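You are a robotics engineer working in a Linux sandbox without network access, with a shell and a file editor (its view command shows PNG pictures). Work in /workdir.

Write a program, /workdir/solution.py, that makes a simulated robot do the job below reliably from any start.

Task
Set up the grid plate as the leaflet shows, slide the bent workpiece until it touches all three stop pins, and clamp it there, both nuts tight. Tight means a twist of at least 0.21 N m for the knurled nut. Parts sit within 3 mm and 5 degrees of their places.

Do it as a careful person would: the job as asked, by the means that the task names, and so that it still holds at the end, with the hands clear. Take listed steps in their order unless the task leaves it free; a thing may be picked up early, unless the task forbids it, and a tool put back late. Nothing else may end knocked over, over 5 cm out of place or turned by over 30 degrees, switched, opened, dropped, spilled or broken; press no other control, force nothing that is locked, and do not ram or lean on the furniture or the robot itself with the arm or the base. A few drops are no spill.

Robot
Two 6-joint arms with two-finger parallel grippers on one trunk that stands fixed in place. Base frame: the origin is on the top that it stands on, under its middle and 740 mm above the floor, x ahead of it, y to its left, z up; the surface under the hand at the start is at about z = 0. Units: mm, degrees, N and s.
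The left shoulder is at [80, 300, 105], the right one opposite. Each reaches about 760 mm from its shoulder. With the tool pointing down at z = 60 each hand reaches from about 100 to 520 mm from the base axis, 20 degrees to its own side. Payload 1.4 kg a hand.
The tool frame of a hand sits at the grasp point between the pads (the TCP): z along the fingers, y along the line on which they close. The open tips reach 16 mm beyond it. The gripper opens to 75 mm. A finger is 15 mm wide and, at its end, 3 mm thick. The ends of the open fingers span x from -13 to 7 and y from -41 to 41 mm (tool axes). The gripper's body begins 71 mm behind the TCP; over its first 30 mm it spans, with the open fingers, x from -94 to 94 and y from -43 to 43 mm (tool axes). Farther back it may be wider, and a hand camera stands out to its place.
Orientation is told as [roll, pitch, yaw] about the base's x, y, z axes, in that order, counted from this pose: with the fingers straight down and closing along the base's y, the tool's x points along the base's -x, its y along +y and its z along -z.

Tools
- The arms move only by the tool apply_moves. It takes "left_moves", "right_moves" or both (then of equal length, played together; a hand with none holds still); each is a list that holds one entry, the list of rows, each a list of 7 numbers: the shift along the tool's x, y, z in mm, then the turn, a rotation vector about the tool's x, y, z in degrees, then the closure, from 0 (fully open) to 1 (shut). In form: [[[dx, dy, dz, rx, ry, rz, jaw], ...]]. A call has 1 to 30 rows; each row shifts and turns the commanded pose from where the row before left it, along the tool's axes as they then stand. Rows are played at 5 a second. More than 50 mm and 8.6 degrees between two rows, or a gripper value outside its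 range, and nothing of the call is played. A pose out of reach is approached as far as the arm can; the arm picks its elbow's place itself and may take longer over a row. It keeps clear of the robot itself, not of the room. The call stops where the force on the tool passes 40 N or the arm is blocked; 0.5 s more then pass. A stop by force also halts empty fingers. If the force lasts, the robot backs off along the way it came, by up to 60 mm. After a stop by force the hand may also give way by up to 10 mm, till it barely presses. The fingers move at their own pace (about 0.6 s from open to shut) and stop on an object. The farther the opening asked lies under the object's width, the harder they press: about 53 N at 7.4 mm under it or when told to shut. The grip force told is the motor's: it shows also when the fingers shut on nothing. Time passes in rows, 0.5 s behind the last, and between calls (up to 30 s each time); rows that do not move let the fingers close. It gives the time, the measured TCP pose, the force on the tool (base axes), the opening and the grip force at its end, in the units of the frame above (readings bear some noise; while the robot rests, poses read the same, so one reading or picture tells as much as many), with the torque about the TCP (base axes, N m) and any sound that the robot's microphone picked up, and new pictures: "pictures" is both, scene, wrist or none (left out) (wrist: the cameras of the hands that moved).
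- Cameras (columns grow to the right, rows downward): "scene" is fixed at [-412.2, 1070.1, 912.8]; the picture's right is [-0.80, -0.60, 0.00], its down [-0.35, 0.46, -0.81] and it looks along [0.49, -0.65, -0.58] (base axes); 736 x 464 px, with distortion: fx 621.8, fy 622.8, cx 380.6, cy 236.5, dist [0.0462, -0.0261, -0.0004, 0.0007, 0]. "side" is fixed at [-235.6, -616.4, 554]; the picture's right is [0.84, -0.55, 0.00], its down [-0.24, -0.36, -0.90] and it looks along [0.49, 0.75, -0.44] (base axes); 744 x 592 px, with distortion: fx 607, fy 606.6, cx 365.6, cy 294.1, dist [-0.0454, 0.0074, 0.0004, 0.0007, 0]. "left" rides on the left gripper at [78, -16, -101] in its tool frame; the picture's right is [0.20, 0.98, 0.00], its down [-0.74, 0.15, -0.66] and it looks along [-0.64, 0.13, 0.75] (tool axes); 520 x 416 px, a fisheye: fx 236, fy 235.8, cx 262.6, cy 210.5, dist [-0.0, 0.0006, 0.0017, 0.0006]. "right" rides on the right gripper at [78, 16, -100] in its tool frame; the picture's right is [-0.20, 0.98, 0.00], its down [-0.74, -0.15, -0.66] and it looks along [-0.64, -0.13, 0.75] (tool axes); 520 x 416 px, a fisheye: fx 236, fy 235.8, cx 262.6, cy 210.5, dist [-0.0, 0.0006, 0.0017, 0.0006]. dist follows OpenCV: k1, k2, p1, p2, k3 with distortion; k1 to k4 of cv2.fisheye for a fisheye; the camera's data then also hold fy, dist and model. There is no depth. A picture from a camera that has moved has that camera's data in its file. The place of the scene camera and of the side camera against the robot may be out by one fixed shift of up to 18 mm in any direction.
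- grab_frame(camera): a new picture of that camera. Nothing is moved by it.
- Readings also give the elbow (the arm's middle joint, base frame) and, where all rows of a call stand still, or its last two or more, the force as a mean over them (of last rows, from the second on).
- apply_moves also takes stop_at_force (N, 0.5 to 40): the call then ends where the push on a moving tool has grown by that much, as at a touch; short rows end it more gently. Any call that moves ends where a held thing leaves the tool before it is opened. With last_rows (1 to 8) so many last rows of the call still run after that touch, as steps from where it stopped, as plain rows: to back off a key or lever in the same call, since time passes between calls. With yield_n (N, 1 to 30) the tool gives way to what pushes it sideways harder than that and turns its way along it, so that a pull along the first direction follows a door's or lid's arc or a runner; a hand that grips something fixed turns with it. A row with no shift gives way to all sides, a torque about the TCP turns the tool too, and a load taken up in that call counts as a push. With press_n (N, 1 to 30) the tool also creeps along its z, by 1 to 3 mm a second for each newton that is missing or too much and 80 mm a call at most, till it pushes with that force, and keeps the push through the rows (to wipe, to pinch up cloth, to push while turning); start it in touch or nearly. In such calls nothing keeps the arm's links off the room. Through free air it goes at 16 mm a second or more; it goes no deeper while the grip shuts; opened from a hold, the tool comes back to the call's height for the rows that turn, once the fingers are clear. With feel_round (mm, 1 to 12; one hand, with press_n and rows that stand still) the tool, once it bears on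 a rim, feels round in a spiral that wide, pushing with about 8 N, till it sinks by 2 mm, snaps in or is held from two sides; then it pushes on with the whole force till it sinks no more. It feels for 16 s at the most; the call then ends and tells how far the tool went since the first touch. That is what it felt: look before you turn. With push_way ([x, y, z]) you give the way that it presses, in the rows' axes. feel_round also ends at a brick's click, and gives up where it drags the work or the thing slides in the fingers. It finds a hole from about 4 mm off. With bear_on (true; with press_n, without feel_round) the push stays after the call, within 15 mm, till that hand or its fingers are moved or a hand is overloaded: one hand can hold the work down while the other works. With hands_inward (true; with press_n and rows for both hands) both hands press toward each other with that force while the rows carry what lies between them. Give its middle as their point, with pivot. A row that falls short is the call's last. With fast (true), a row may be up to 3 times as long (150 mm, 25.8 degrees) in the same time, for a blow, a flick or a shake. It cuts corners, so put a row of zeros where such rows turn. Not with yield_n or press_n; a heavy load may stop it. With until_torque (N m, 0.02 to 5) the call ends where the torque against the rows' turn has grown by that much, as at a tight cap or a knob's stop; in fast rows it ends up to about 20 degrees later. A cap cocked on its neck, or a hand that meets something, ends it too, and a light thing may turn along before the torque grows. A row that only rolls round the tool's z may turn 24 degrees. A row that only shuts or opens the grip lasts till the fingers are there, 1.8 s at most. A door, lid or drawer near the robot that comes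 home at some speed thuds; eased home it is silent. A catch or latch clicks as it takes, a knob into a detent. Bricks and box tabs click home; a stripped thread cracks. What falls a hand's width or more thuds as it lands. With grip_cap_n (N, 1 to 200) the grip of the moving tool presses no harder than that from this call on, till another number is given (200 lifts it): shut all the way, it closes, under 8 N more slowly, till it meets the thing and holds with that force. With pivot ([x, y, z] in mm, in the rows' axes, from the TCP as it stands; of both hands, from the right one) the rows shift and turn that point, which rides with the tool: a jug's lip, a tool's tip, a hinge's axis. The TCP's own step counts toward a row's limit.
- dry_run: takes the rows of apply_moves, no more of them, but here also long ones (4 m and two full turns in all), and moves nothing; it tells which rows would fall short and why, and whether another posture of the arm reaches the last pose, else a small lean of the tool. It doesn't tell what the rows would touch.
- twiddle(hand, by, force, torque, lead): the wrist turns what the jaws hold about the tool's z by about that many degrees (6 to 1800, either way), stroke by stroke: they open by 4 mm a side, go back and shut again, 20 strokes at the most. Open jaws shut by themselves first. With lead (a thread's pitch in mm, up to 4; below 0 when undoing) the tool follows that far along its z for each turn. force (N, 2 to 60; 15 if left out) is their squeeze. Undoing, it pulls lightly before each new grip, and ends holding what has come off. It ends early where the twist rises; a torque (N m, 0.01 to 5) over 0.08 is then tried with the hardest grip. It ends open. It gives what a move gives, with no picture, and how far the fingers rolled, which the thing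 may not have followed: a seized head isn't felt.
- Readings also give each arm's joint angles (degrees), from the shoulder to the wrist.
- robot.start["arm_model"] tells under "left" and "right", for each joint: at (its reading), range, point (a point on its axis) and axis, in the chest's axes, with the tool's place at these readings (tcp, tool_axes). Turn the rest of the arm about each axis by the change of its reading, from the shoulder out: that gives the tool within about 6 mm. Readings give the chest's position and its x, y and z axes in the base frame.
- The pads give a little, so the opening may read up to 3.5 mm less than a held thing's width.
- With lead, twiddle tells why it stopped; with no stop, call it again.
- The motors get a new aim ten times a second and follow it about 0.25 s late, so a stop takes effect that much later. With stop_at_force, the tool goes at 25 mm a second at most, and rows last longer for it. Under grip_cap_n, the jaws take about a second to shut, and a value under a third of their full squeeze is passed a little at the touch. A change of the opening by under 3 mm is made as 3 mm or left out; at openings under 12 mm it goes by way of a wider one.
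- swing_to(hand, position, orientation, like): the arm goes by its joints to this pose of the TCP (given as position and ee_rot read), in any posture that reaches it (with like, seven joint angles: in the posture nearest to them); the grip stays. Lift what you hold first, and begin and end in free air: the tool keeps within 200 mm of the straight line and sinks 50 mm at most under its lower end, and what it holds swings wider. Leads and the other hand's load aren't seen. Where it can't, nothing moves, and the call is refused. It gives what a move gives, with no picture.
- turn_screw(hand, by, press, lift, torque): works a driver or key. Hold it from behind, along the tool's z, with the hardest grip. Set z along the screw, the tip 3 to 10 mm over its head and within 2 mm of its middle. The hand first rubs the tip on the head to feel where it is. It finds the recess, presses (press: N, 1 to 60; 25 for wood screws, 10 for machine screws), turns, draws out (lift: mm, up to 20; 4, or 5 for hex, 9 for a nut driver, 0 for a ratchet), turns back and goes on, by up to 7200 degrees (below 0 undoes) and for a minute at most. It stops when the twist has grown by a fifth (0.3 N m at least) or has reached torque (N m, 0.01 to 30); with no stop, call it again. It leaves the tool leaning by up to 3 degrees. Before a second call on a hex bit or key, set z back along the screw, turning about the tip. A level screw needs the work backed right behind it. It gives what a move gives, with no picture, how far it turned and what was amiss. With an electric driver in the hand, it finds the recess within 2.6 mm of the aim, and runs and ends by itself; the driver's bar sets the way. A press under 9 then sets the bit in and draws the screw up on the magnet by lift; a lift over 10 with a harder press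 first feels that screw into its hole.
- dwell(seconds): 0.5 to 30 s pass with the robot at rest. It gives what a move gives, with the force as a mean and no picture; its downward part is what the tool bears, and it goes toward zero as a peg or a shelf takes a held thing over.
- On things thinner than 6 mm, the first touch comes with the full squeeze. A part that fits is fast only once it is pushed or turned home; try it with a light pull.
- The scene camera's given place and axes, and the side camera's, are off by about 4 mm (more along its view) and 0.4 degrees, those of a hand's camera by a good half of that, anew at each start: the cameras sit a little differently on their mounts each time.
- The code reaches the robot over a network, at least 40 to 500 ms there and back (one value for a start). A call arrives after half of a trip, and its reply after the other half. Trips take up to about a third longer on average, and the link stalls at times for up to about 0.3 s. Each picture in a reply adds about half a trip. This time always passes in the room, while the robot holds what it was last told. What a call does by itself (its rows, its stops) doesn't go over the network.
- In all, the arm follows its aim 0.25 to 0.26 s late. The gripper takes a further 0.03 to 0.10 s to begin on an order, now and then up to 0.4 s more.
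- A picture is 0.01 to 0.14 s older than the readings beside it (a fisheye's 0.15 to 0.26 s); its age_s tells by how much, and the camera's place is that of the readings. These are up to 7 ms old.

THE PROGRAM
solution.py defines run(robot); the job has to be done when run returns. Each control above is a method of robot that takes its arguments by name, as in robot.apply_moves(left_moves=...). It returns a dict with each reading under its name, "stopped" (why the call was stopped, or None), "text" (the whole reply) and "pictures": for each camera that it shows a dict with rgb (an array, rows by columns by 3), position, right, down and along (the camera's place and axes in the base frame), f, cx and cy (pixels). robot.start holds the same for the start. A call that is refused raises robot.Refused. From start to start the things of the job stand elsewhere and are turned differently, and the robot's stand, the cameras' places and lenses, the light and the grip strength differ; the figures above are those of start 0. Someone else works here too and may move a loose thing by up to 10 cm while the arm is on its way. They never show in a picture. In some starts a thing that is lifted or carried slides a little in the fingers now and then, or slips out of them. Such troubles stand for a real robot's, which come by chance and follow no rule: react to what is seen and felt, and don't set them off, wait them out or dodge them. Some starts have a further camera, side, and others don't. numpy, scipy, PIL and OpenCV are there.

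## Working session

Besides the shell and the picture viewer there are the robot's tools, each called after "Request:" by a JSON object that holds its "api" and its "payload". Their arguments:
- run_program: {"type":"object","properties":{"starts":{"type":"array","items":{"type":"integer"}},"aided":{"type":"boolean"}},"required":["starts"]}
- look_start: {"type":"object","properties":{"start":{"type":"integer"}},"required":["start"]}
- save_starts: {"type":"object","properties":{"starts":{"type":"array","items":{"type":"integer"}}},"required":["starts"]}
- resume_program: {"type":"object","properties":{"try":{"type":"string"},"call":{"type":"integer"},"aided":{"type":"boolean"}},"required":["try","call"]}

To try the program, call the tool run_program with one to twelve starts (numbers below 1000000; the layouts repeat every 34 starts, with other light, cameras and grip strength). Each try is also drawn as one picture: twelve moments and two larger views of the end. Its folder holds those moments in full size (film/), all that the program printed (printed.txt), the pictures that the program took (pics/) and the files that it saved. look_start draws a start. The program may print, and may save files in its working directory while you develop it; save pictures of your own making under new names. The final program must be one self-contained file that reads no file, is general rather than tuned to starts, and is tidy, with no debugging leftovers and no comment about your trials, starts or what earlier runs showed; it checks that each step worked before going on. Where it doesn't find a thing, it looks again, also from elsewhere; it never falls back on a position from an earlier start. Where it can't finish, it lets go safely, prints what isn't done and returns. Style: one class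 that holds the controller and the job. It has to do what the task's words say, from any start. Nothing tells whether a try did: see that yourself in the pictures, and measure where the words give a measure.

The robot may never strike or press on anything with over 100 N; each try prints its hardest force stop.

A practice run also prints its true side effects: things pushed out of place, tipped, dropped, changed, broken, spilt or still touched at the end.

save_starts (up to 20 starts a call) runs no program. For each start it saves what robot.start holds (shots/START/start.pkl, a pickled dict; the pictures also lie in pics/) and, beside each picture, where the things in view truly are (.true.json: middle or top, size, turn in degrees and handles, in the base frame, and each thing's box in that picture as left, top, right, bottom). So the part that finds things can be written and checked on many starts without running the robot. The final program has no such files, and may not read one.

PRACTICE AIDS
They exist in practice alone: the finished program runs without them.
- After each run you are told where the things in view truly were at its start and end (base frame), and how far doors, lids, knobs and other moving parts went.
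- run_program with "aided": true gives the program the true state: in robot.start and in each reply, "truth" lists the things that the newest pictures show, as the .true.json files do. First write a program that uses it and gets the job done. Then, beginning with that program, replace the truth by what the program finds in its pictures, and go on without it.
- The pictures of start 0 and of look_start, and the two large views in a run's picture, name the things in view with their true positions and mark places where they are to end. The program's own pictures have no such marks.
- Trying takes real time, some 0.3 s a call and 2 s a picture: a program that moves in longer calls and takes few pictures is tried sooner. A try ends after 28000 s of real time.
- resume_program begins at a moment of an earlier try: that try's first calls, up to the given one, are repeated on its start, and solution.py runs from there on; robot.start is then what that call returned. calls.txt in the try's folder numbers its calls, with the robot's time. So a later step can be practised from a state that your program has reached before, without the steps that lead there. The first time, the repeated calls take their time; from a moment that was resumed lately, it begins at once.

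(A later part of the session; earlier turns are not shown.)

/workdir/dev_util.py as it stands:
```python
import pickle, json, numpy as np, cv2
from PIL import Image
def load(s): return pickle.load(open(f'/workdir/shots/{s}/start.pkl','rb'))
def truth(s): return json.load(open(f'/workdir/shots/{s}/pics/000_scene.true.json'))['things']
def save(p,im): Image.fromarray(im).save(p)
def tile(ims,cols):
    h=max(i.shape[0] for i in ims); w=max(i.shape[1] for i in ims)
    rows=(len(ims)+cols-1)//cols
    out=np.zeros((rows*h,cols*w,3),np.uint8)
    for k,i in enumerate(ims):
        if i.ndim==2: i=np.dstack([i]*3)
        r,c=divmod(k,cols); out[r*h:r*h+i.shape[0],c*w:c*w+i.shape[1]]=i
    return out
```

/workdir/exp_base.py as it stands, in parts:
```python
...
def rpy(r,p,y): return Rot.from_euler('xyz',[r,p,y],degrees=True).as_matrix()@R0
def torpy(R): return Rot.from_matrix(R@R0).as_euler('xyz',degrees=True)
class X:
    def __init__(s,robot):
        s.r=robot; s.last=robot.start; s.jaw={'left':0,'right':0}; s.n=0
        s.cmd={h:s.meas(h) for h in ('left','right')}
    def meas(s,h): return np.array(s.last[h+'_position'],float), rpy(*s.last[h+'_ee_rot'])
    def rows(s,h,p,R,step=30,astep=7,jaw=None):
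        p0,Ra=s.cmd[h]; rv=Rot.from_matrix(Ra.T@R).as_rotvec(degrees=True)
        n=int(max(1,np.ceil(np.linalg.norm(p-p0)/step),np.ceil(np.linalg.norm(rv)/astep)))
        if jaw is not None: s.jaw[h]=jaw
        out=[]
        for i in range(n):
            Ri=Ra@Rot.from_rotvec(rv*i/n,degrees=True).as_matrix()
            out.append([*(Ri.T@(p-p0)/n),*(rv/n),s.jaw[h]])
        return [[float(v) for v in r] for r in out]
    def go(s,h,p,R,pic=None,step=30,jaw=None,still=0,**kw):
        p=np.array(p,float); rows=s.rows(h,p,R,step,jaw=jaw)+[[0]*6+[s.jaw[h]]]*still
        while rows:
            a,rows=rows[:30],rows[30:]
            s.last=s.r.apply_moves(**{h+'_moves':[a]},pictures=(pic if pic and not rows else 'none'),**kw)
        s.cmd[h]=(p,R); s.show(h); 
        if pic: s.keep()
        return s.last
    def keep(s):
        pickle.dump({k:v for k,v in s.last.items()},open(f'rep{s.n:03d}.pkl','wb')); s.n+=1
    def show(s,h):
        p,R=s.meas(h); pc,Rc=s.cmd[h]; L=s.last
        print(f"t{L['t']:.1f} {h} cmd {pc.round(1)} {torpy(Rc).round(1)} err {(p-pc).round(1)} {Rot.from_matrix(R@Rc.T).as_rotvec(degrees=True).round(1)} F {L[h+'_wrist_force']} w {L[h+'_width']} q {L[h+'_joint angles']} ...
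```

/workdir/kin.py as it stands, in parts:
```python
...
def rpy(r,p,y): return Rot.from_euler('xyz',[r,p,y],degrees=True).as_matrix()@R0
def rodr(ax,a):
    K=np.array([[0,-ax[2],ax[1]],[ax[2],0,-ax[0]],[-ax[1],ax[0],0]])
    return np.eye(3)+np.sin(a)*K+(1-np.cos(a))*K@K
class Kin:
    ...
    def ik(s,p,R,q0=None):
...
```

```bash
cd /workdir; ls runs/004_start0 runs/004_start0/pics | head -90 | tr '\n' ' '; head -c 3500 runs/004_start0/printed.txt; tail -n 14 runs/004_start0/calls.txt | cut -c1-250
```

```text
runs/004_start0: calls.txt film film.png pics printed.txt rep000.pkl rep001.pkl rep002.pkl rep003.pkl rep004.pkl rep005.pkl rep006.pkl rep007.pkl rep008.pkl rep009.pkl rep010.pkl rep011.pkl rep012.pkl solution.py  runs/004_start0/pics: 000_left.json 000_left.png 000_right.json 000_right.png 000_scene.json 000_scene.png 000_side.json 000_side.png 004_left.json 004_left.png 005_left.json 005_left.png 007_left.json 007_left.png 008_left.json 008_left.png 009_left.json 009_left.png 010_left.json 010_left.png 012_left.json 012_left.png 013_left.json 013_left.png 014_left.json 014_left.png 014_scene.json 014_scene.png 015_left.json 015_left.png 016_left.json 016_left.png 019_left.json 019_left.png 020_left.json 020_left.png t: 1.2
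left_position: [393.8, 294.8, 115.2]
left_ee_rot: [-0.6, 1.6, 0.1]
left_wrist_force: [-0.1, -0.6, -0.1]
left_mean force: [-0.06, -0.02, -0.07]
left_wrist_torque: [0.03, 0.0, -0.01]
left_width: 75.1
left_gripper_force: 0.1
left_joint angles: [0.5, 25.3, 0.0, 76.1, 80.2, 89.4, 0.6]
left_elbow: [193.1, 299.0, 344.0]
right_position: [397.2, -295.2, 119.3]
right_ee_rot: [0.4, 1.7, -0.1]
right_wrist_force: [-0.3, 0.4, -0.6]
right_mean force: [0.11, 0.29, -0.23]
right_wrist_torque: [0.02, 0.0, -0.03]
right_width: 75.1
right_gripper_force: 0.1
right_joint angles: [0.5, 26.2, 0.0, 73.8, 81.7, 89.6, 0.6]
right_elbow: [197.0, -299.1, 342.2]
left joints allow a turn about the tool's z of: [120.0, -120.0]
chest position: [-0.0, 0.1, 104.8]
chest axes: [[1.0, 0.0, 0.0], [0.0, 1.0, 0.0], [0.0, 0.0, 1.0]]
t1.2 left cmd [393.8 295.  115.2] [-0.5  1.6  0.1] err [ 0.  -0.2  0. ] [-0.1 -0.   0. ] F [-0.1, -0.6, -0.1] w 75.1 q [0.5, 25.3, 0.0, 76.1, 80.2, 89.4, 0.6] stop None
{'stopped': None, 'text': 'every row is in reach', 'every row is in reach': '', 'truth': [{'name': 'rest pad', 'centre': [460.0, 477.0, 15.0], 'size': [26.0, 26.0, 29.0], 'yaw': -156.0, 'tilt': 0, 'foot_top_z': [0.0, 29.0]}, {'name': 'rest pad', 'centre': [392.0, 191.0, 15.0], 'size': [26.0, 26.0, 29.0], 'yaw': 142.0, 'tilt': 0, 'foot_top_z': [0.0, 29.0]}, {'name': 'rest pad', 'centre': [393.0, 279.0, 15.0], 'size': [26.0, 26.0, 29.0], 'yaw': 138.0, 'tilt': 0, 'foot_top_z': [0.0, 29.0]}, {'name': 'stop pin', 'centre': [277.0, 598.0, 28.0], 'size': [16.0, 16.0, 56.0], 'yaw': -51.0, 'tilt': 0, 'foot_top_z': [0.0, 56.0]}, {'name': 'stop pin', 'centre': [181.0, 339.0, 28.0], 'size': [16.0, 16.0, 56.0], 'yaw': 46.0, 'tilt': 0, 'foot_top_z': [0.0, 56.0]}, {'name': 'stop pin', 'centre': [431.0, 413.0, 28.0], 'size': [16.0, 16.0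, 56.0], 'yaw': 0.0, 'tilt': 0, 'foot_top_z': [0.0, 56.0]}, {'name': 'bent steel workpiece', 'centre': [395.0, -64.0, 17.0], 'size': [140.0, 90.0, 34.0], 'yaw': -92.0, 'tilt': 0, 'foot_top_z': [0.0, 34.0]}, {'name': 'spacer sleeve', 'centre': [84.0, 55.0, 9.0], 'size': [19.0, 18.0, 17.0], 'yaw': -154.0, 'tilt': 0, 'foot_top_z': [0.0, 17.0]}, {'name': 'clamp strap', 'centre': [328.0, -189.0, 5.0], 'size': [22.0, 59.0, 10.0], 'yaw': 97.0, 'tilt': 0, 'foot_top_z': [0.0, 10.0]}, {'name': 'spacer sleeve', 'centre': [101.0, 182.0, 9.0], 'size': [19.0, 18.0, 17.0], 'yaw': 32.0, 'tilt': 0, 'foot_top_z': [0.0, 17.0]}, {'name': 'clamp strap', 'centre': [177.0, -117.0, 5.0], 'size': [22.0, 59.0, 10.0], 'yaw': 48.0, 'tilt': 0, 'foot_top_z': [0.0, 10.0]}, {'name': 'knurled nut', 'centre': [303.0, -60.0, 9.0], 'size': [30.0, 30.0, 17.0], 'yaw': 98.0, 'tilt': 0, 'foot_top_z': [0.0, 17.0]}, {'name': 'knurled nut', 'centre': [56.0, 130.0, 9.0], 'size': [30.0, 30.0, 17.0], 'yaw': 21.0, 'tilt': 0, 'foot_top_z': [0.0, 17.0]}, {'name': 'leaflet', 'centre': [571.0, 192.0, 133.0], 'size': [420.0, 193.0, 265.0], 'yaw': -94.0, 'tilt': 0, 'foot_top_z': [0.0, 265.0]}, {'name': 'parts bin', 'centre': [590.0, -320.0, 63.0], 'size': [150.0, 235.0, 125.0], 'yaw': -87.0, 'tilt': 0, 'foot_top_z': [0.0, 125.0], 'handles': [[476.0, -326.0, 65.0]]}, {'name': 'rubber mallet', 'centre': [630.0, 620.0, 29.0], 'size': [319.0, 101.0, 58.0], 'yaw': -82.0, 'tilt': 0, 'foot_top_z': [0.0, 58.0], 'handles': [[616.0, 719.0, 15.0]]}], 'pictures': {}}
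t2.5 left cmd [330. 295. 150.] [  0. -10.   0.] err [2.2 0.  0.6] [-0.2  0.2 -0.1] F [4.6, 0.8, 3.3] w 75.1 q [0.9, 0.8, 0.0, 97.1, 72.3, 89.9, 0.8] stop None
t4.5 5.7 s apply_moves
6 7.1 s apply_moves
7 8.0 s apply_moves
8 9.4 s apply_moves
9 10.8 s apply_moves
10 12.3 s apply_moves
11 14.1 s apply_moves
12 15.2 s apply_moves
13 17.4 s apply_moves
14 19.5 s apply_moves
15 20.8 s apply_moves
16 23.4 s apply_moves
17 24.7 s apply_moves
18 25.9 s apply_moves
```

```bash
cd /workdir; python3 -c "
from dev_util import *
import glob
ims=[np.array(Image.open(f).convert('RGB')) for f in ['runs/004_start0/pics/%03d_left.png'%i for i in (4,5,7,9,10,13)]]
save('tmp/a.png',tile(ims,3))
"; grep -n -i -A1 "short\|reach" runs/004_start0/printed.txt | cut -c1-300 | head
```

```text
24:{'stopped': None, 'text': 'every row is in reach', 'every row is in reach': '', 'truth': [{'name': 'rest pad', 'centre': [460.0, 477.0, 15.0], 'size': [26.0, 26.0, 29.0], 'yaw': -156.0, 'tilt': 0, 'foot_top_z': [0.0, 29.0]}, {'name': 'rest pad', 'centre': [392.0, 191.0, 15.0], 'size': [26.0, 26.0
25-t2.5 left cmd [330. 295. 150.] [  0. -10.   0.] err [2.2 0.  0.6] [-0.2  0.2 -0.1] F [4.6, 0.8, 3.3] w 75.1 q [0.9, 0.8, 0.0, 97.1, 72.3, 89.9, 0.8] stop None
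```

View /workdir/tmp/a.png

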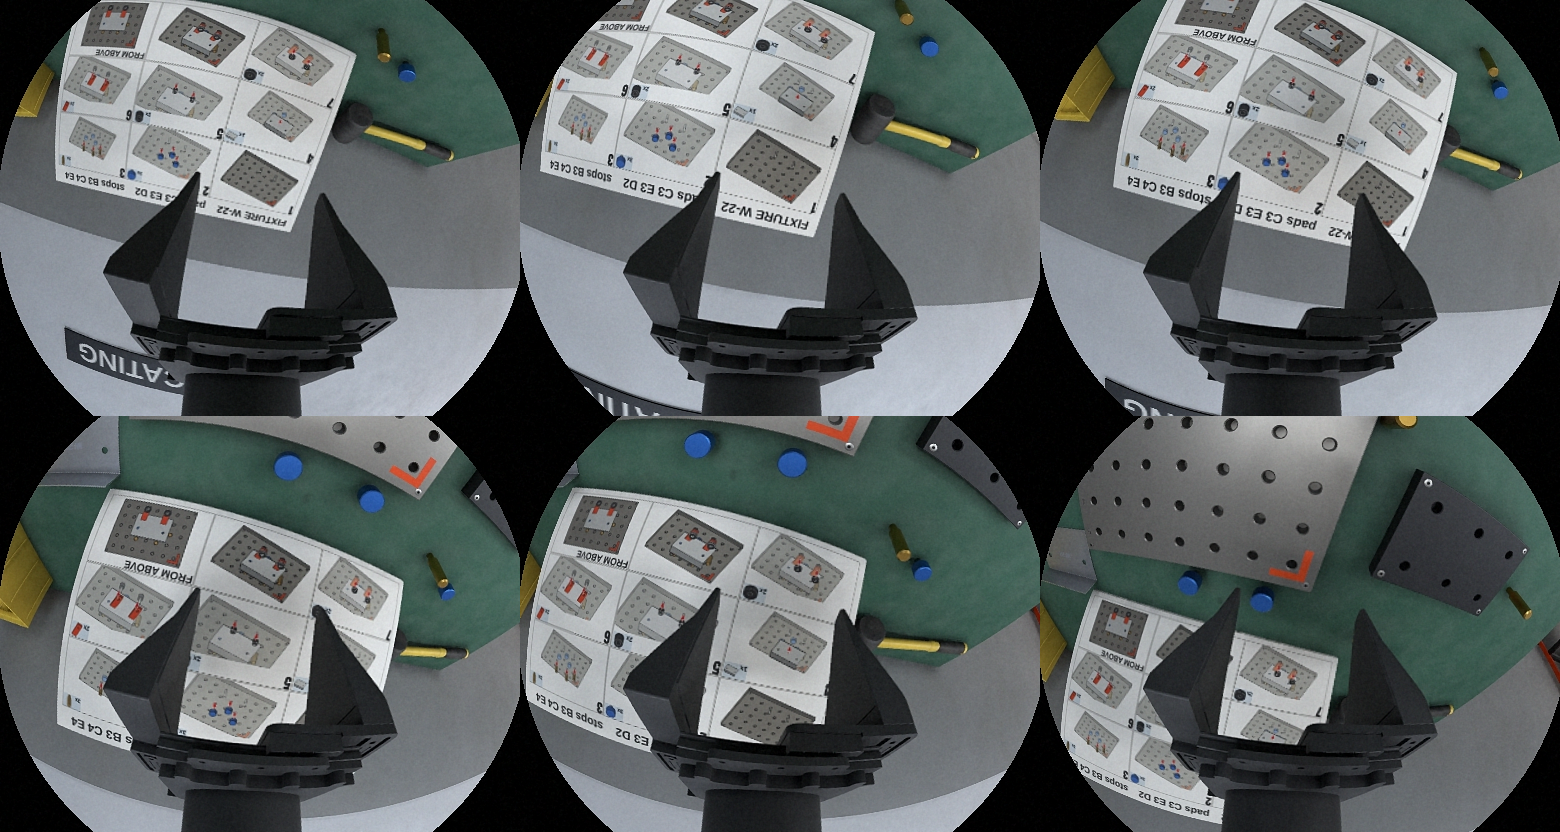

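```bash
cd /workdir; python3 - <<'E'
s=open('exp_base.py').read()
k=open('kin.py').read()
k=k[k.index('def rodr'):]
s=s.replace('class X:',k+'class X:')
s=s.replace("        s.cmd={h:s.meas(h) for h in ('left','right')}\n","        s.cmd={h:s.meas(h) for h in ('left','right')}\n        s.kin={h:Kin(robot.start['arm_model'][h],np.array(robot.start['chest position'])) for h in ('left','right')} if 'arm_model' in robot.start else None\n")
s=s.replace("        p=np.array(p,float); rows=","        p=np.array(p,float)\n        if s.kin:\n            q,e=s.kin[h].ik(p,R,s.last[h+'_joint angles'])\n            if e>0.5: print('UNREACHABLE',p,torpy(R),q.round(1),e); return\n        rows=")
open('exp_base.py','w').write(s)
E
cat exp_base.py > solution.py; cat >> solution.py <<'E'
def run(robot):
    x=X(robot)
    x.go('left',[330,295,150],rpy(0,-10,0))
    x.go('left',[380,290,200],rpy(0,-55,0))
    yaw=-4; c,s=np.cos(np.radians(yaw)),np.sin(np.radians(yaw))
    def P(a,b,z): return [571+c*a-s*b,192+s*a+c*b,z]
    for z,bs in ((290,(140,0,-140)),(215,(-140,0,140)),(140,(140,0,-140))):
        for b in bs:
            a=-96+z*np.tan(np.radians(32))-45
            x.go('left',P(a,b,z),rpy(0,-62,yaw-10),pic='wrist',still=2)
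    x.go('left',[380,200,200],rpy(0,-40,0))
    x.go('left',[300,200,130],rpy(0,0,0),pic='wrist')
    x.go('left',[260,200,90],rpy(0,0,0),pic='both')
E
```

```text
(no output)
```

Request:
{"api": "run_program", "payload": {"starts": [0]}}

```text
start 0: the program ran to its end; ended at 27 s after 14 calls; force stops 0; side effects: none; picture: runs/005_start0/film.png
truly, at the start (base frame, mm): rest pad middle [460.0, 477.0, 15.0], turned -156.0 degrees; rest pad middle [392.0, 191.0, 15.0], turned 142.0 degrees; rest pad middle [393.0, 279.0, 15.0], turned 138.0 degrees; stop pin middle [277.0, 598.0, 28.0], turned -51.0 degrees; stop pin middle [181.0, 339.0, 28.0], turned 46.0 degrees; stop pin middle [431.0, 413.0, 28.0], turned 0.0 degrees; bent steel workpiece middle [395.0, -64.0, 17.0], turned -92.0 degrees; spacer sleeve middle [84.0, 55.0, 9.0], turned -154.0 degrees; clamp strap middle [328.0, -189.0, 5.0], turned 97.0 degrees; spacer sleeve middle [101.0, 182.0, 9.0], turned 32.0 degrees; clamp strap middle [177.0, -117.0, 5.0], turned 48.0 degrees; knurled nut middle [303.0, -60.0, 9.0], turned 98.0 degrees; knurled nut middle [56.0, 130.0, 9.0], turned 21.0 degrees; leaflet middle [571.0, 192.0, 133.0], turned -94.0 degrees; parts bin middle [590.0, -320.0, 63.0], turned -87.0 degrees; rubber mallet middle [630.0, 620.0, 29.0], turned -82.0 degrees
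truly, at the end (base frame, mm): rest pad middle [460.0, 477.0, 15.0], turned -156.0 degrees; rest pad middle [392.0, 191.0, 15.0], turned 142.0 degrees; rest pad middle [393.0, 279.0, 15.0], turned 138.0 degrees; stop pin middle [277.0, 598.0, 28.0], turned -51.0 degrees; stop pin middle [181.0, 339.0, 28.0], turned 46.0 degrees; stop pin middle [431.0, 413.0, 28.0], turned 0.0 degrees; bent steel workpiece middle [395.0, -64.0, 17.0], turned -92.0 degrees; spacer sleeve middle [84.0, 55.0, 9.0], turned -154.0 degrees; clamp strap middle [328.0, -189.0, 5.0], turned 97.0 degrees; spacer sleeve middle [101.0, 182.0, 9.0], turned 32.0 degrees; clamp strap middle [177.0, -117.0, 5.0], turned 48.0 degrees; knurled nut middle [303.0, -60.0, 9.0], turned 98.0 degrees; knurled nut middle [56.0, 130.0, 9.0], turned 21.0 degrees; parts bin middle [590.0, -320.0, 63.0], turned -87.0 degrees; leaflet middle [571.0, 192.0, 133.0], turned -94.0 degrees
t1.2 left cmd [330. 295. 150.] [  0. -10.   0.] err [ 1.2 -0.6  0.8] [-0.3  0.1 -0.2] F [5.0, 0.5, 3.1] w 75.1 q [1.0, 0.5, 0.0, 97.3, 72.3, 89.9, 0.9] stop None
t3.2 left cmd [380. 290. 200.] [  0. -55.   0.] err [0.5 2.2 0.9] [ 0.1  0.3 -0. ] F [2.7, 1.5, 2.9] w 75.1 q [2.2, -27.0, 0.0, 122.7, 29.5, 91.8, 1.2] stop None
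t6.0 left cmd [620.9 328.9 290. ] [ -0. -62. -14.] err [ 0.2 -0.5  4.1] [-0.2 -0.6  0.2] F [-5.5, -0.5, -3.4] w 75.1 q [-7.6, 29.5, 0.0, 48.2, 41.4, 71.1, -10.2] stop None
t8.0 left cmd [611.1 189.2 290. ] [ -0. -62. -14.] err [ 1.3 -0.9 -7.8] [ 0.3  0.8 -0.6] F [6.1, 0.0, 3.1] w 75.1 q [10.6, 27.5, 0.0, 53.4, 38.0, 86.5, -2.0] stop None
t10.1 left cmd [601.3  49.5 290. ] [ -0. -62. -14.] err [-0.3 -0.6 -1.3] [ 0.2  0.1 -0.5] F [6.8, -3.2, 5.0] w 75.1 q [27.7, 43.5, 0.0, 25.1, 50.1, 101.7, 6.2] stop None
t11.7 left cmd [554.6  52.8 215. ] [ -0. -62. -14.] err [-3.   3.2 -5.6] [ 0.4  0.4 -0.4] F [-6.2, 5.0, -5.6] w 75.1 q [29.9, 20.1, 0.0, 81.2, 18.1, 103.8, 7.4] stop None
t13.8 left cmd [564.4 192.5 215. ] [ -0. -62. -14.] err [ 1.  -1.4 -6.3] [-0.   0.9  0.6] F [5.2, -1.3, 2.2] w 75.1 q [11.7, 12.1, 0.0, 91.6, 15.1, 88.4, -0.6] stop None
t15.8 left cmd [574.1 332.1 215. ] [ -0. -62. -14.] err [-2.5 -0.6  1.1] [-0.1 -0.3  0.6] F [-4.9, -1.6, -2.7] w 75.1 q [-9.0, 12.4, 0.0, 89.9, 17.2, 70.2, -10.8] stop None
t17.5 left cmd [527.4 335.4 140. ] [ -0. -62. -14.] err [ 3.4  0.9 -1.5] [-0.3  0.8  0.4] F [4.4, 0.0, 0.9] w 75.1 q [-10.8, 6.7, 0.0, 113.7, 0.6, 68.6, -11.8] stop None
t19.5 left cmd [517.6 195.7 140. ] [ -0. -62. -14.] err [-1.7  1.3 -3.2] [ 0.3  0.8 -0.5] F [-0.1, 0.6, -0.7] w 75.1 q [12.1, 4.0, 0.0, 117.6, -2.6, 87.9, -1.2] stop None
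t21.5 left cmd [507.8  56.1 140. ] [ -0. -62. -14.] err [0.3 1.2 2. ] [-0.  -0.2 -0.5] F [-4.0, 2.5, -1.7] w 75.1 q [32.9, 13.2, 0.0, 106.1, -0.2, 106.2, 8.8] stop None
t23.6 left cmd [380. 200. 200.] [  0. -40.   0.] err [ 1.4  0.5 -5.5] [ 0.5  0.5 -0.2] F [-0.6, -1.0, -1.9] w 75.1 q [22.0, -9.6, 0.0, 103.3, 49.0, 104.1, 16.9] stop None
t25.4 left cmd [300. 200. 130.] [0. 0. 0.] err [ 1.2 -0.7  1.9] [-0.1 -1.1 -0.5] F [-0.3, -1.6, 1.2] w 75.1 q [19.7, 5.7, 0.0, 96.9, 76.4, 90.3, 19.2] stop None
t26.4 left cmd [260. 200.  90.] [0. 0. 0.] err [3.2 1.3 1.7] [ 0.1 -0.  -0.2] F [4.2, -0.4, 2.3] w 75.1 q [21.9, -0.7, 0.0, 112.9, 67.8, 90.1, 21.7] stop None
```

```bash
cd /workdir; cat >> dev_util.py <<'E'
def proj(c,P):
    P=np.asarray(P,float); d=P-np.asarray(c['position'])
    x=d@np.asarray(c['right']); y=d@np.asarray(c['down']); z=d@np.asarray(c['along']); k=c['dist']
    if c['model']=='fisheye':
        r=np.hypot(x,y)+1e-9; th=np.arctan2(r,z); t2=th*th
        s=th*(1+t2*(k[0]+t2*(k[1]+t2*(k[2]+t2*k[3]))))/r; u=x*s; v=y*s
    else:
        x=x/z;y=y/z;r2=x*x+y*y; g=1+r2*(k[0]+r2*(k[1]+r2*k[4]))
        u=x*g+2*k[2]*x*y+k[3]*(r2+2*x*x); v=y*g+k[2]*(r2+2*y*y)+2*k[3]*x*y
    return np.stack([c['f']*u+c['cx'],c['fy']*v+c['cy']],-1)
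def rect(c,o,u,v,w,h,s,interp=cv2.INTER_CUBIC):
    a,b=np.meshgrid((np.arange(w)-w/2)*s,(np.arange(h)-h/2)*s)
    uv=proj(c,np.asarray(o)+a[...,None]*np.asarray(u)+b[...,None]*np.asarray(v)).astype(np.float32)
    return cv2.remap(c['rgb'],uv[...,0],uv[...,1],interp)
def rep(run,i): return pickle.load(open(f'/workdir/runs/{run}/rep{i:03d}.pkl','rb'))
E
python3 -c "
from dev_util import *
yaw=-4; c,s=np.cos(np.radians(yaw)),np.sin(np.radians(yaw))
t=np.radians(32)
u=np.array([s,-c,0]); v=-np.array([c*np.sin(t),s*np.sin(t),np.cos(t)])
ims={}
for i,(z,b) in enumerate([(200,140),(200,0),(200,-140),(125,-140),(125,0),(125,140),(48,140),(48,0),(48,-140)]):
    a=-96+z*np.tan(t)
    o=[571+c*a-s*b,192+s*a+c*b,z]
    ims[(-z,-b)]=rect(rep('005_start0',i)['pictures']['left'],o,u,v,600,450,0.28)
save('tmp/a.png',tile([ims[k] for k in sorted(ims)],3))
"
```

```text
(no output)
```

View /workdir/tmp/a.png

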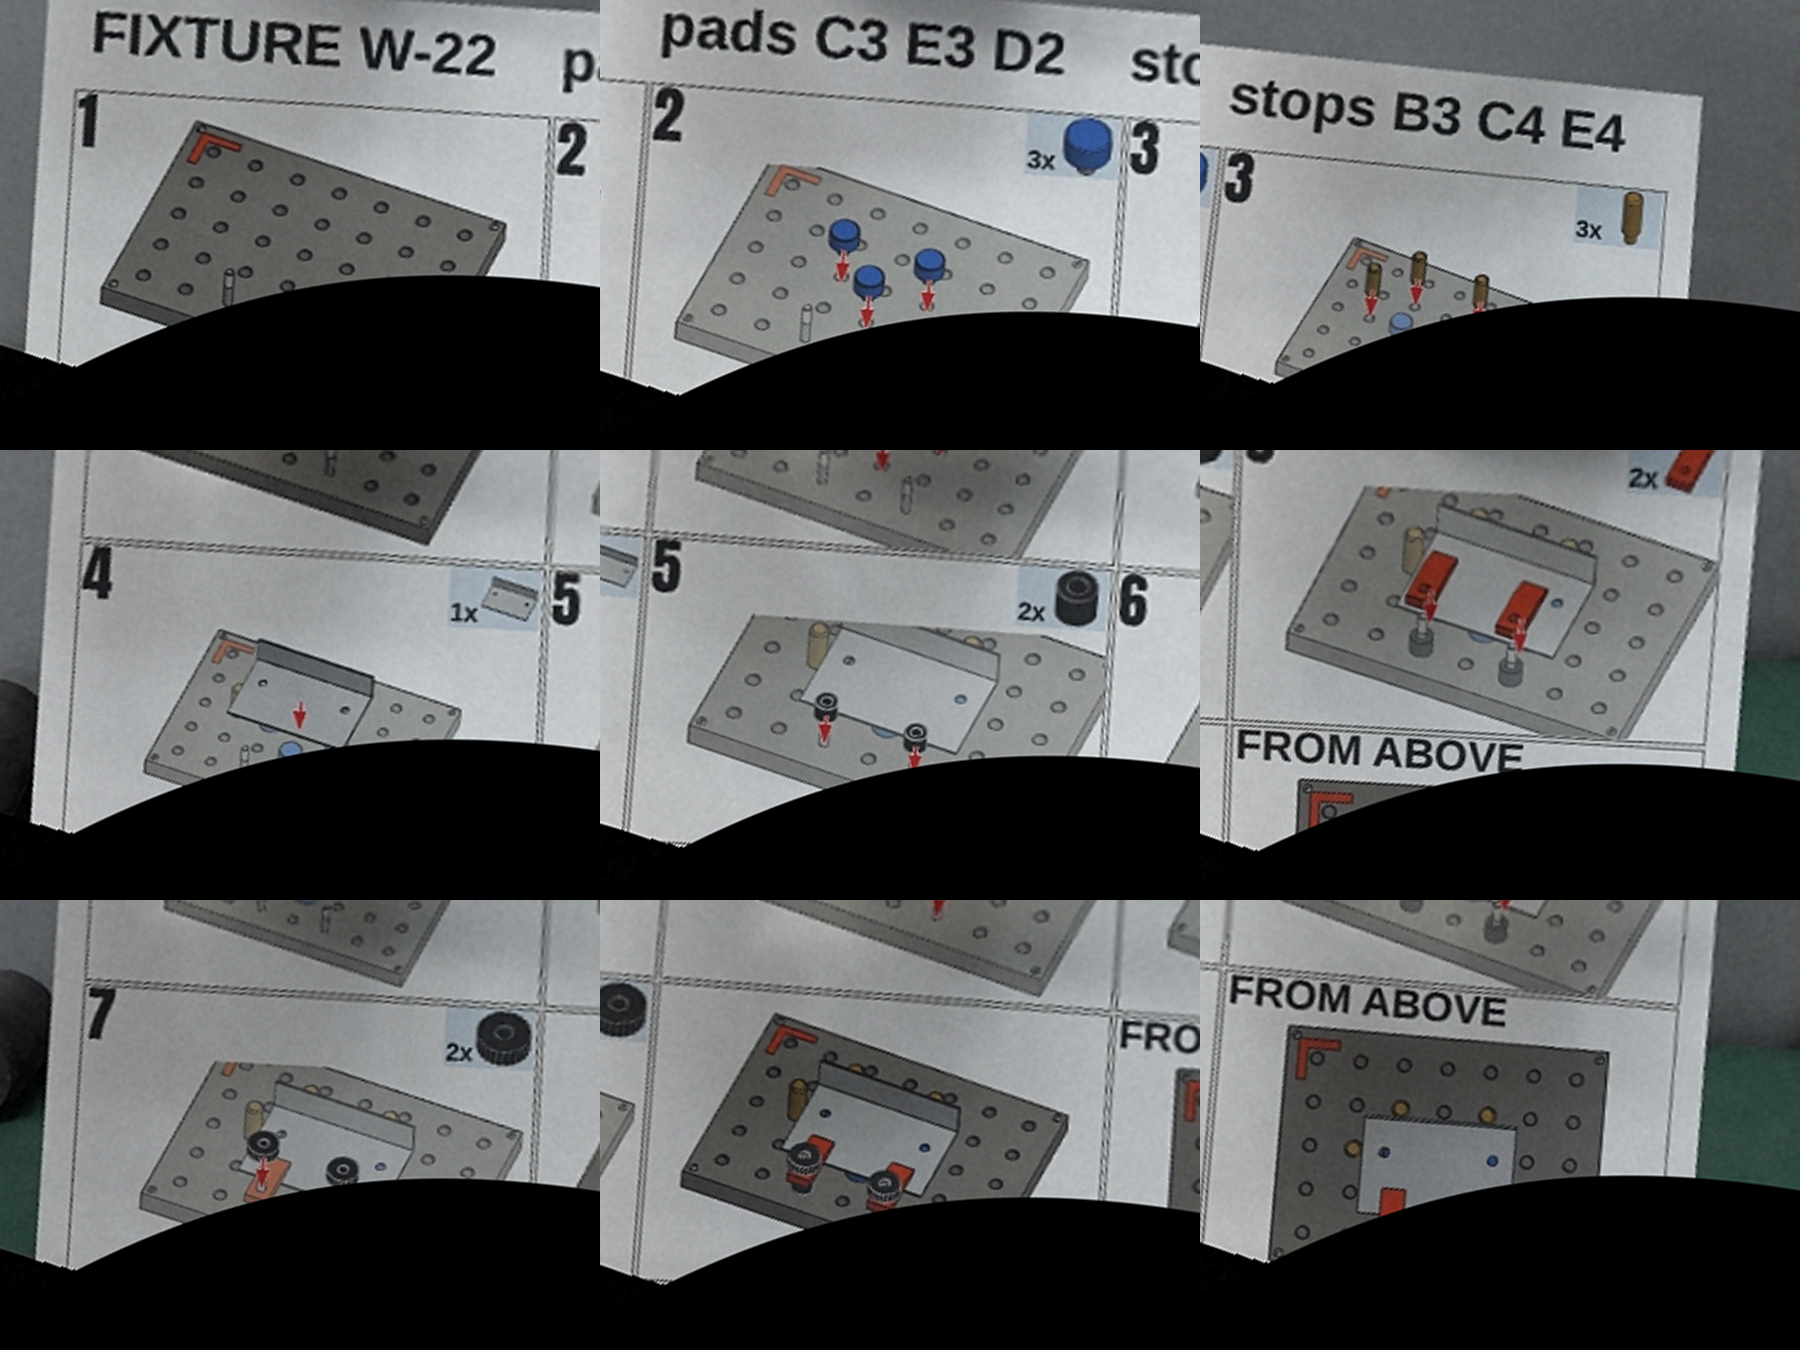

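```bash
cd /workdir; python3 -c "
from dev_util import *
ims=[rep('005_start0',9)['pictures']['left']['rgb'],rep('005_start0',10)['pictures']['left']['rgb'],rep('004_start0',9)['pictures']['left']['rgb'],rep('004_start0',10)['pictures']['left']['rgb']]
ims=[cv2.resize(i,None,fx=1.6,fy=1.6,interpolation=cv2.INTER_CUBIC) for i in ims]
save('tmp/a.png',tile(ims,2))
"
```

```text
(no output)
```

View /workdir/tmp/a.png

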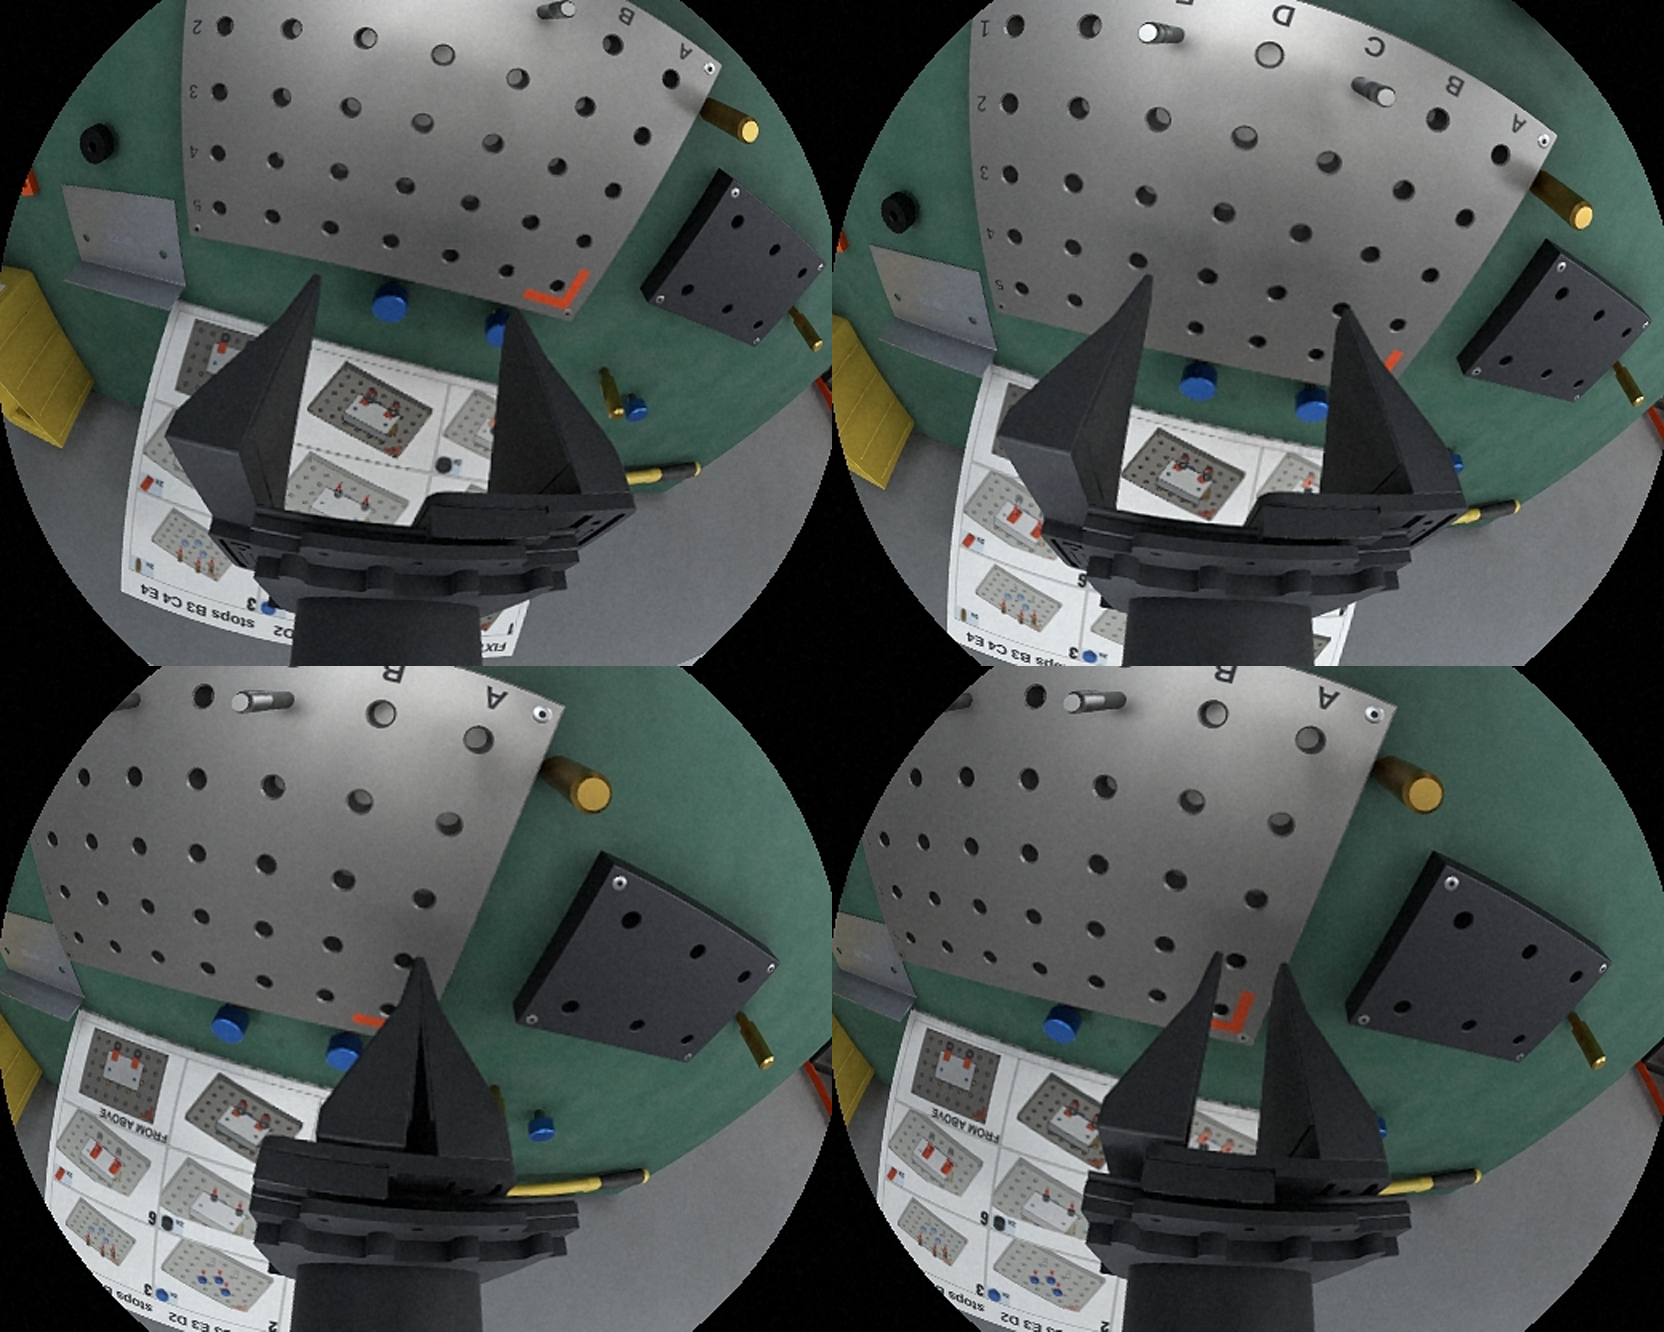

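View /workdir/runs/005_start0/film.png

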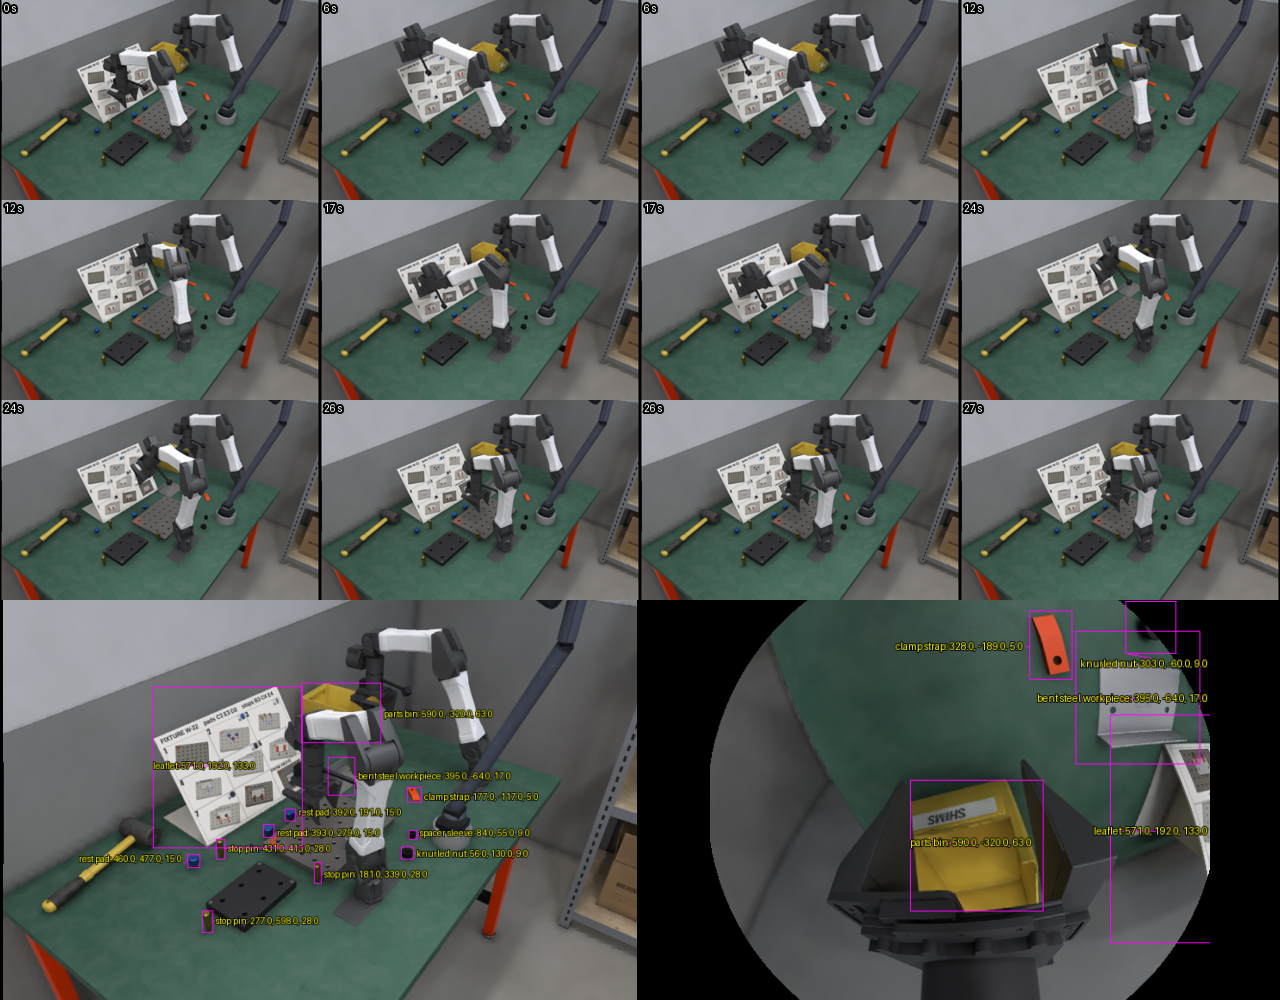

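```bash
cd /workdir; cat > t_pnp.py <<'E'
from dev_util import *
from scipy.optimize import least_squares
from scipy.spatial.transform import Rotation as Rot
c=rep('005_start0',10)['pictures']['left']
pts={'G1':(1015,27),'F1':(1088,26),'D1':(1269,54),'B1':(1437,119),'A1':(1500,155),'G2':(1009,103),'F2':(1079,107),'E2':(1157,119),'D2':(1244,137),'C2':(1328,161),'B2':(1403,189),'A2':(1465,217),'G3':(1009,174),'F3':(1073,183),'E3':(1145,195),'D3':(1223,212),'C3':(1300,233),'B3':(1370,254),'A3':(1429,275),'G5':(1021,288),'F5':(1075,300),'D5':(1195,327),'C5':(1257,341),'B5':(1315,354)}
G=np.array([[ord(k[0])-ord('D'),int(k[1])-3,0] for k in pts],float); uv=(np.array(list(pts.values()))-[832,0]+0.5)/1.6-0.5
def f(x):
    R=Rot.from_rotvec(x[:3]).as_matrix(); return (proj(c,(G*[40,x[6],0])@R.T+x[3:6])-uv).ravel()
r=least_squares(f,[0,0,-1.57,280,190,20,40]); print(r.x,np.abs(r.fun).max(),Rot.from_rotvec(r.x[:3]).as_euler('xyz',degrees=True))
R=Rot.from_rotvec(r.x[:3]).as_matrix()
im=rect(c,r.x[3:6],R[:,0],-R[:,1],1360,1040,0.25)
for a in range(-160,161,20):
    cv2.line(im,(680+a*4,0),(680+a*4,12),(255,255,0)); cv2.putText(im,str(a),(680+a*4-10,25),0,0.4,(255,255,0))
for a in range(-120,121,20):
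    cv2.line(im,(0,520-a*4),(12,520-a*4),(255,255,0)); cv2.putText(im,str(a),(14,520-a*4+4),0,0.4,(255,255,0))
save('tmp/a.png',im)
E
python3 t_pnp.py
```

```text
[-1.85432767e-02  6.45025080e-02 -1.63725149e+00  2.57115697e+02
  1.85132174e+02  1.64398442e+01  3.99267179e+01] 0.8330469541868695 [ -3.05568878   1.55863905 -93.87996862]
```

View /workdir/tmp/a.png

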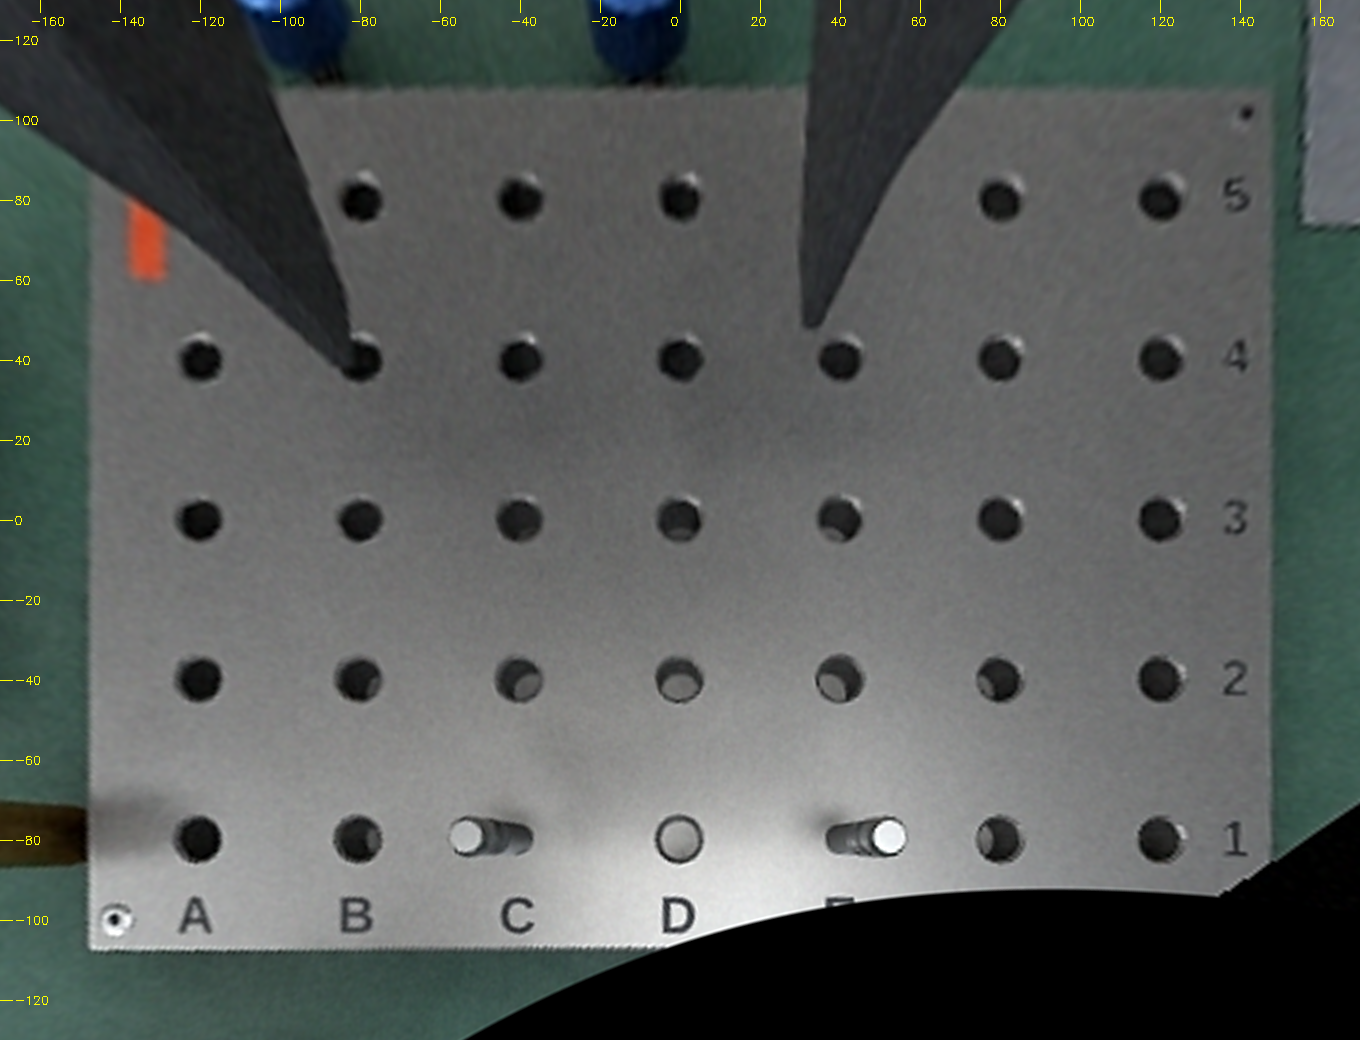

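```bash
cd /workdir; cat >> dev_util.py <<'E'
def top(c,z=0,x0=-100,x1=800,y0=-750,y1=850,s=2.0,grid=True):
    w=int((y1-y0)/s); h=int((x1-x0)/s)
    im=rect(c,[(x0+x1)/2,(y0+y1)/2,z],[0,-1,0],[-1,0,0],w,h,s,cv2.INTER_LINEAR).copy()
    if grid:
        for y in range(-700,801,100):
            u=int((y1-y)/s); cv2.line(im,(u,0),(u,8),(255,255,0)); cv2.putText(im,str(y),(u-12,20),0,0.35,(255,255,0))
        for x in range(0,801,100):
            v=int((x1-x)/s); cv2.line(im,(0,v),(8,v),(255,255,0)); cv2.putText(im,str(x),(10,v+4),0,0.35,(255,255,0))
    return im
E
python3 -c "
from dev_util import *
save('tmp/a.png',tile([top(load(s)['pictures']['side'],18) for s in (17,19,21,27)],2))
"
```

```text
(no output)
```

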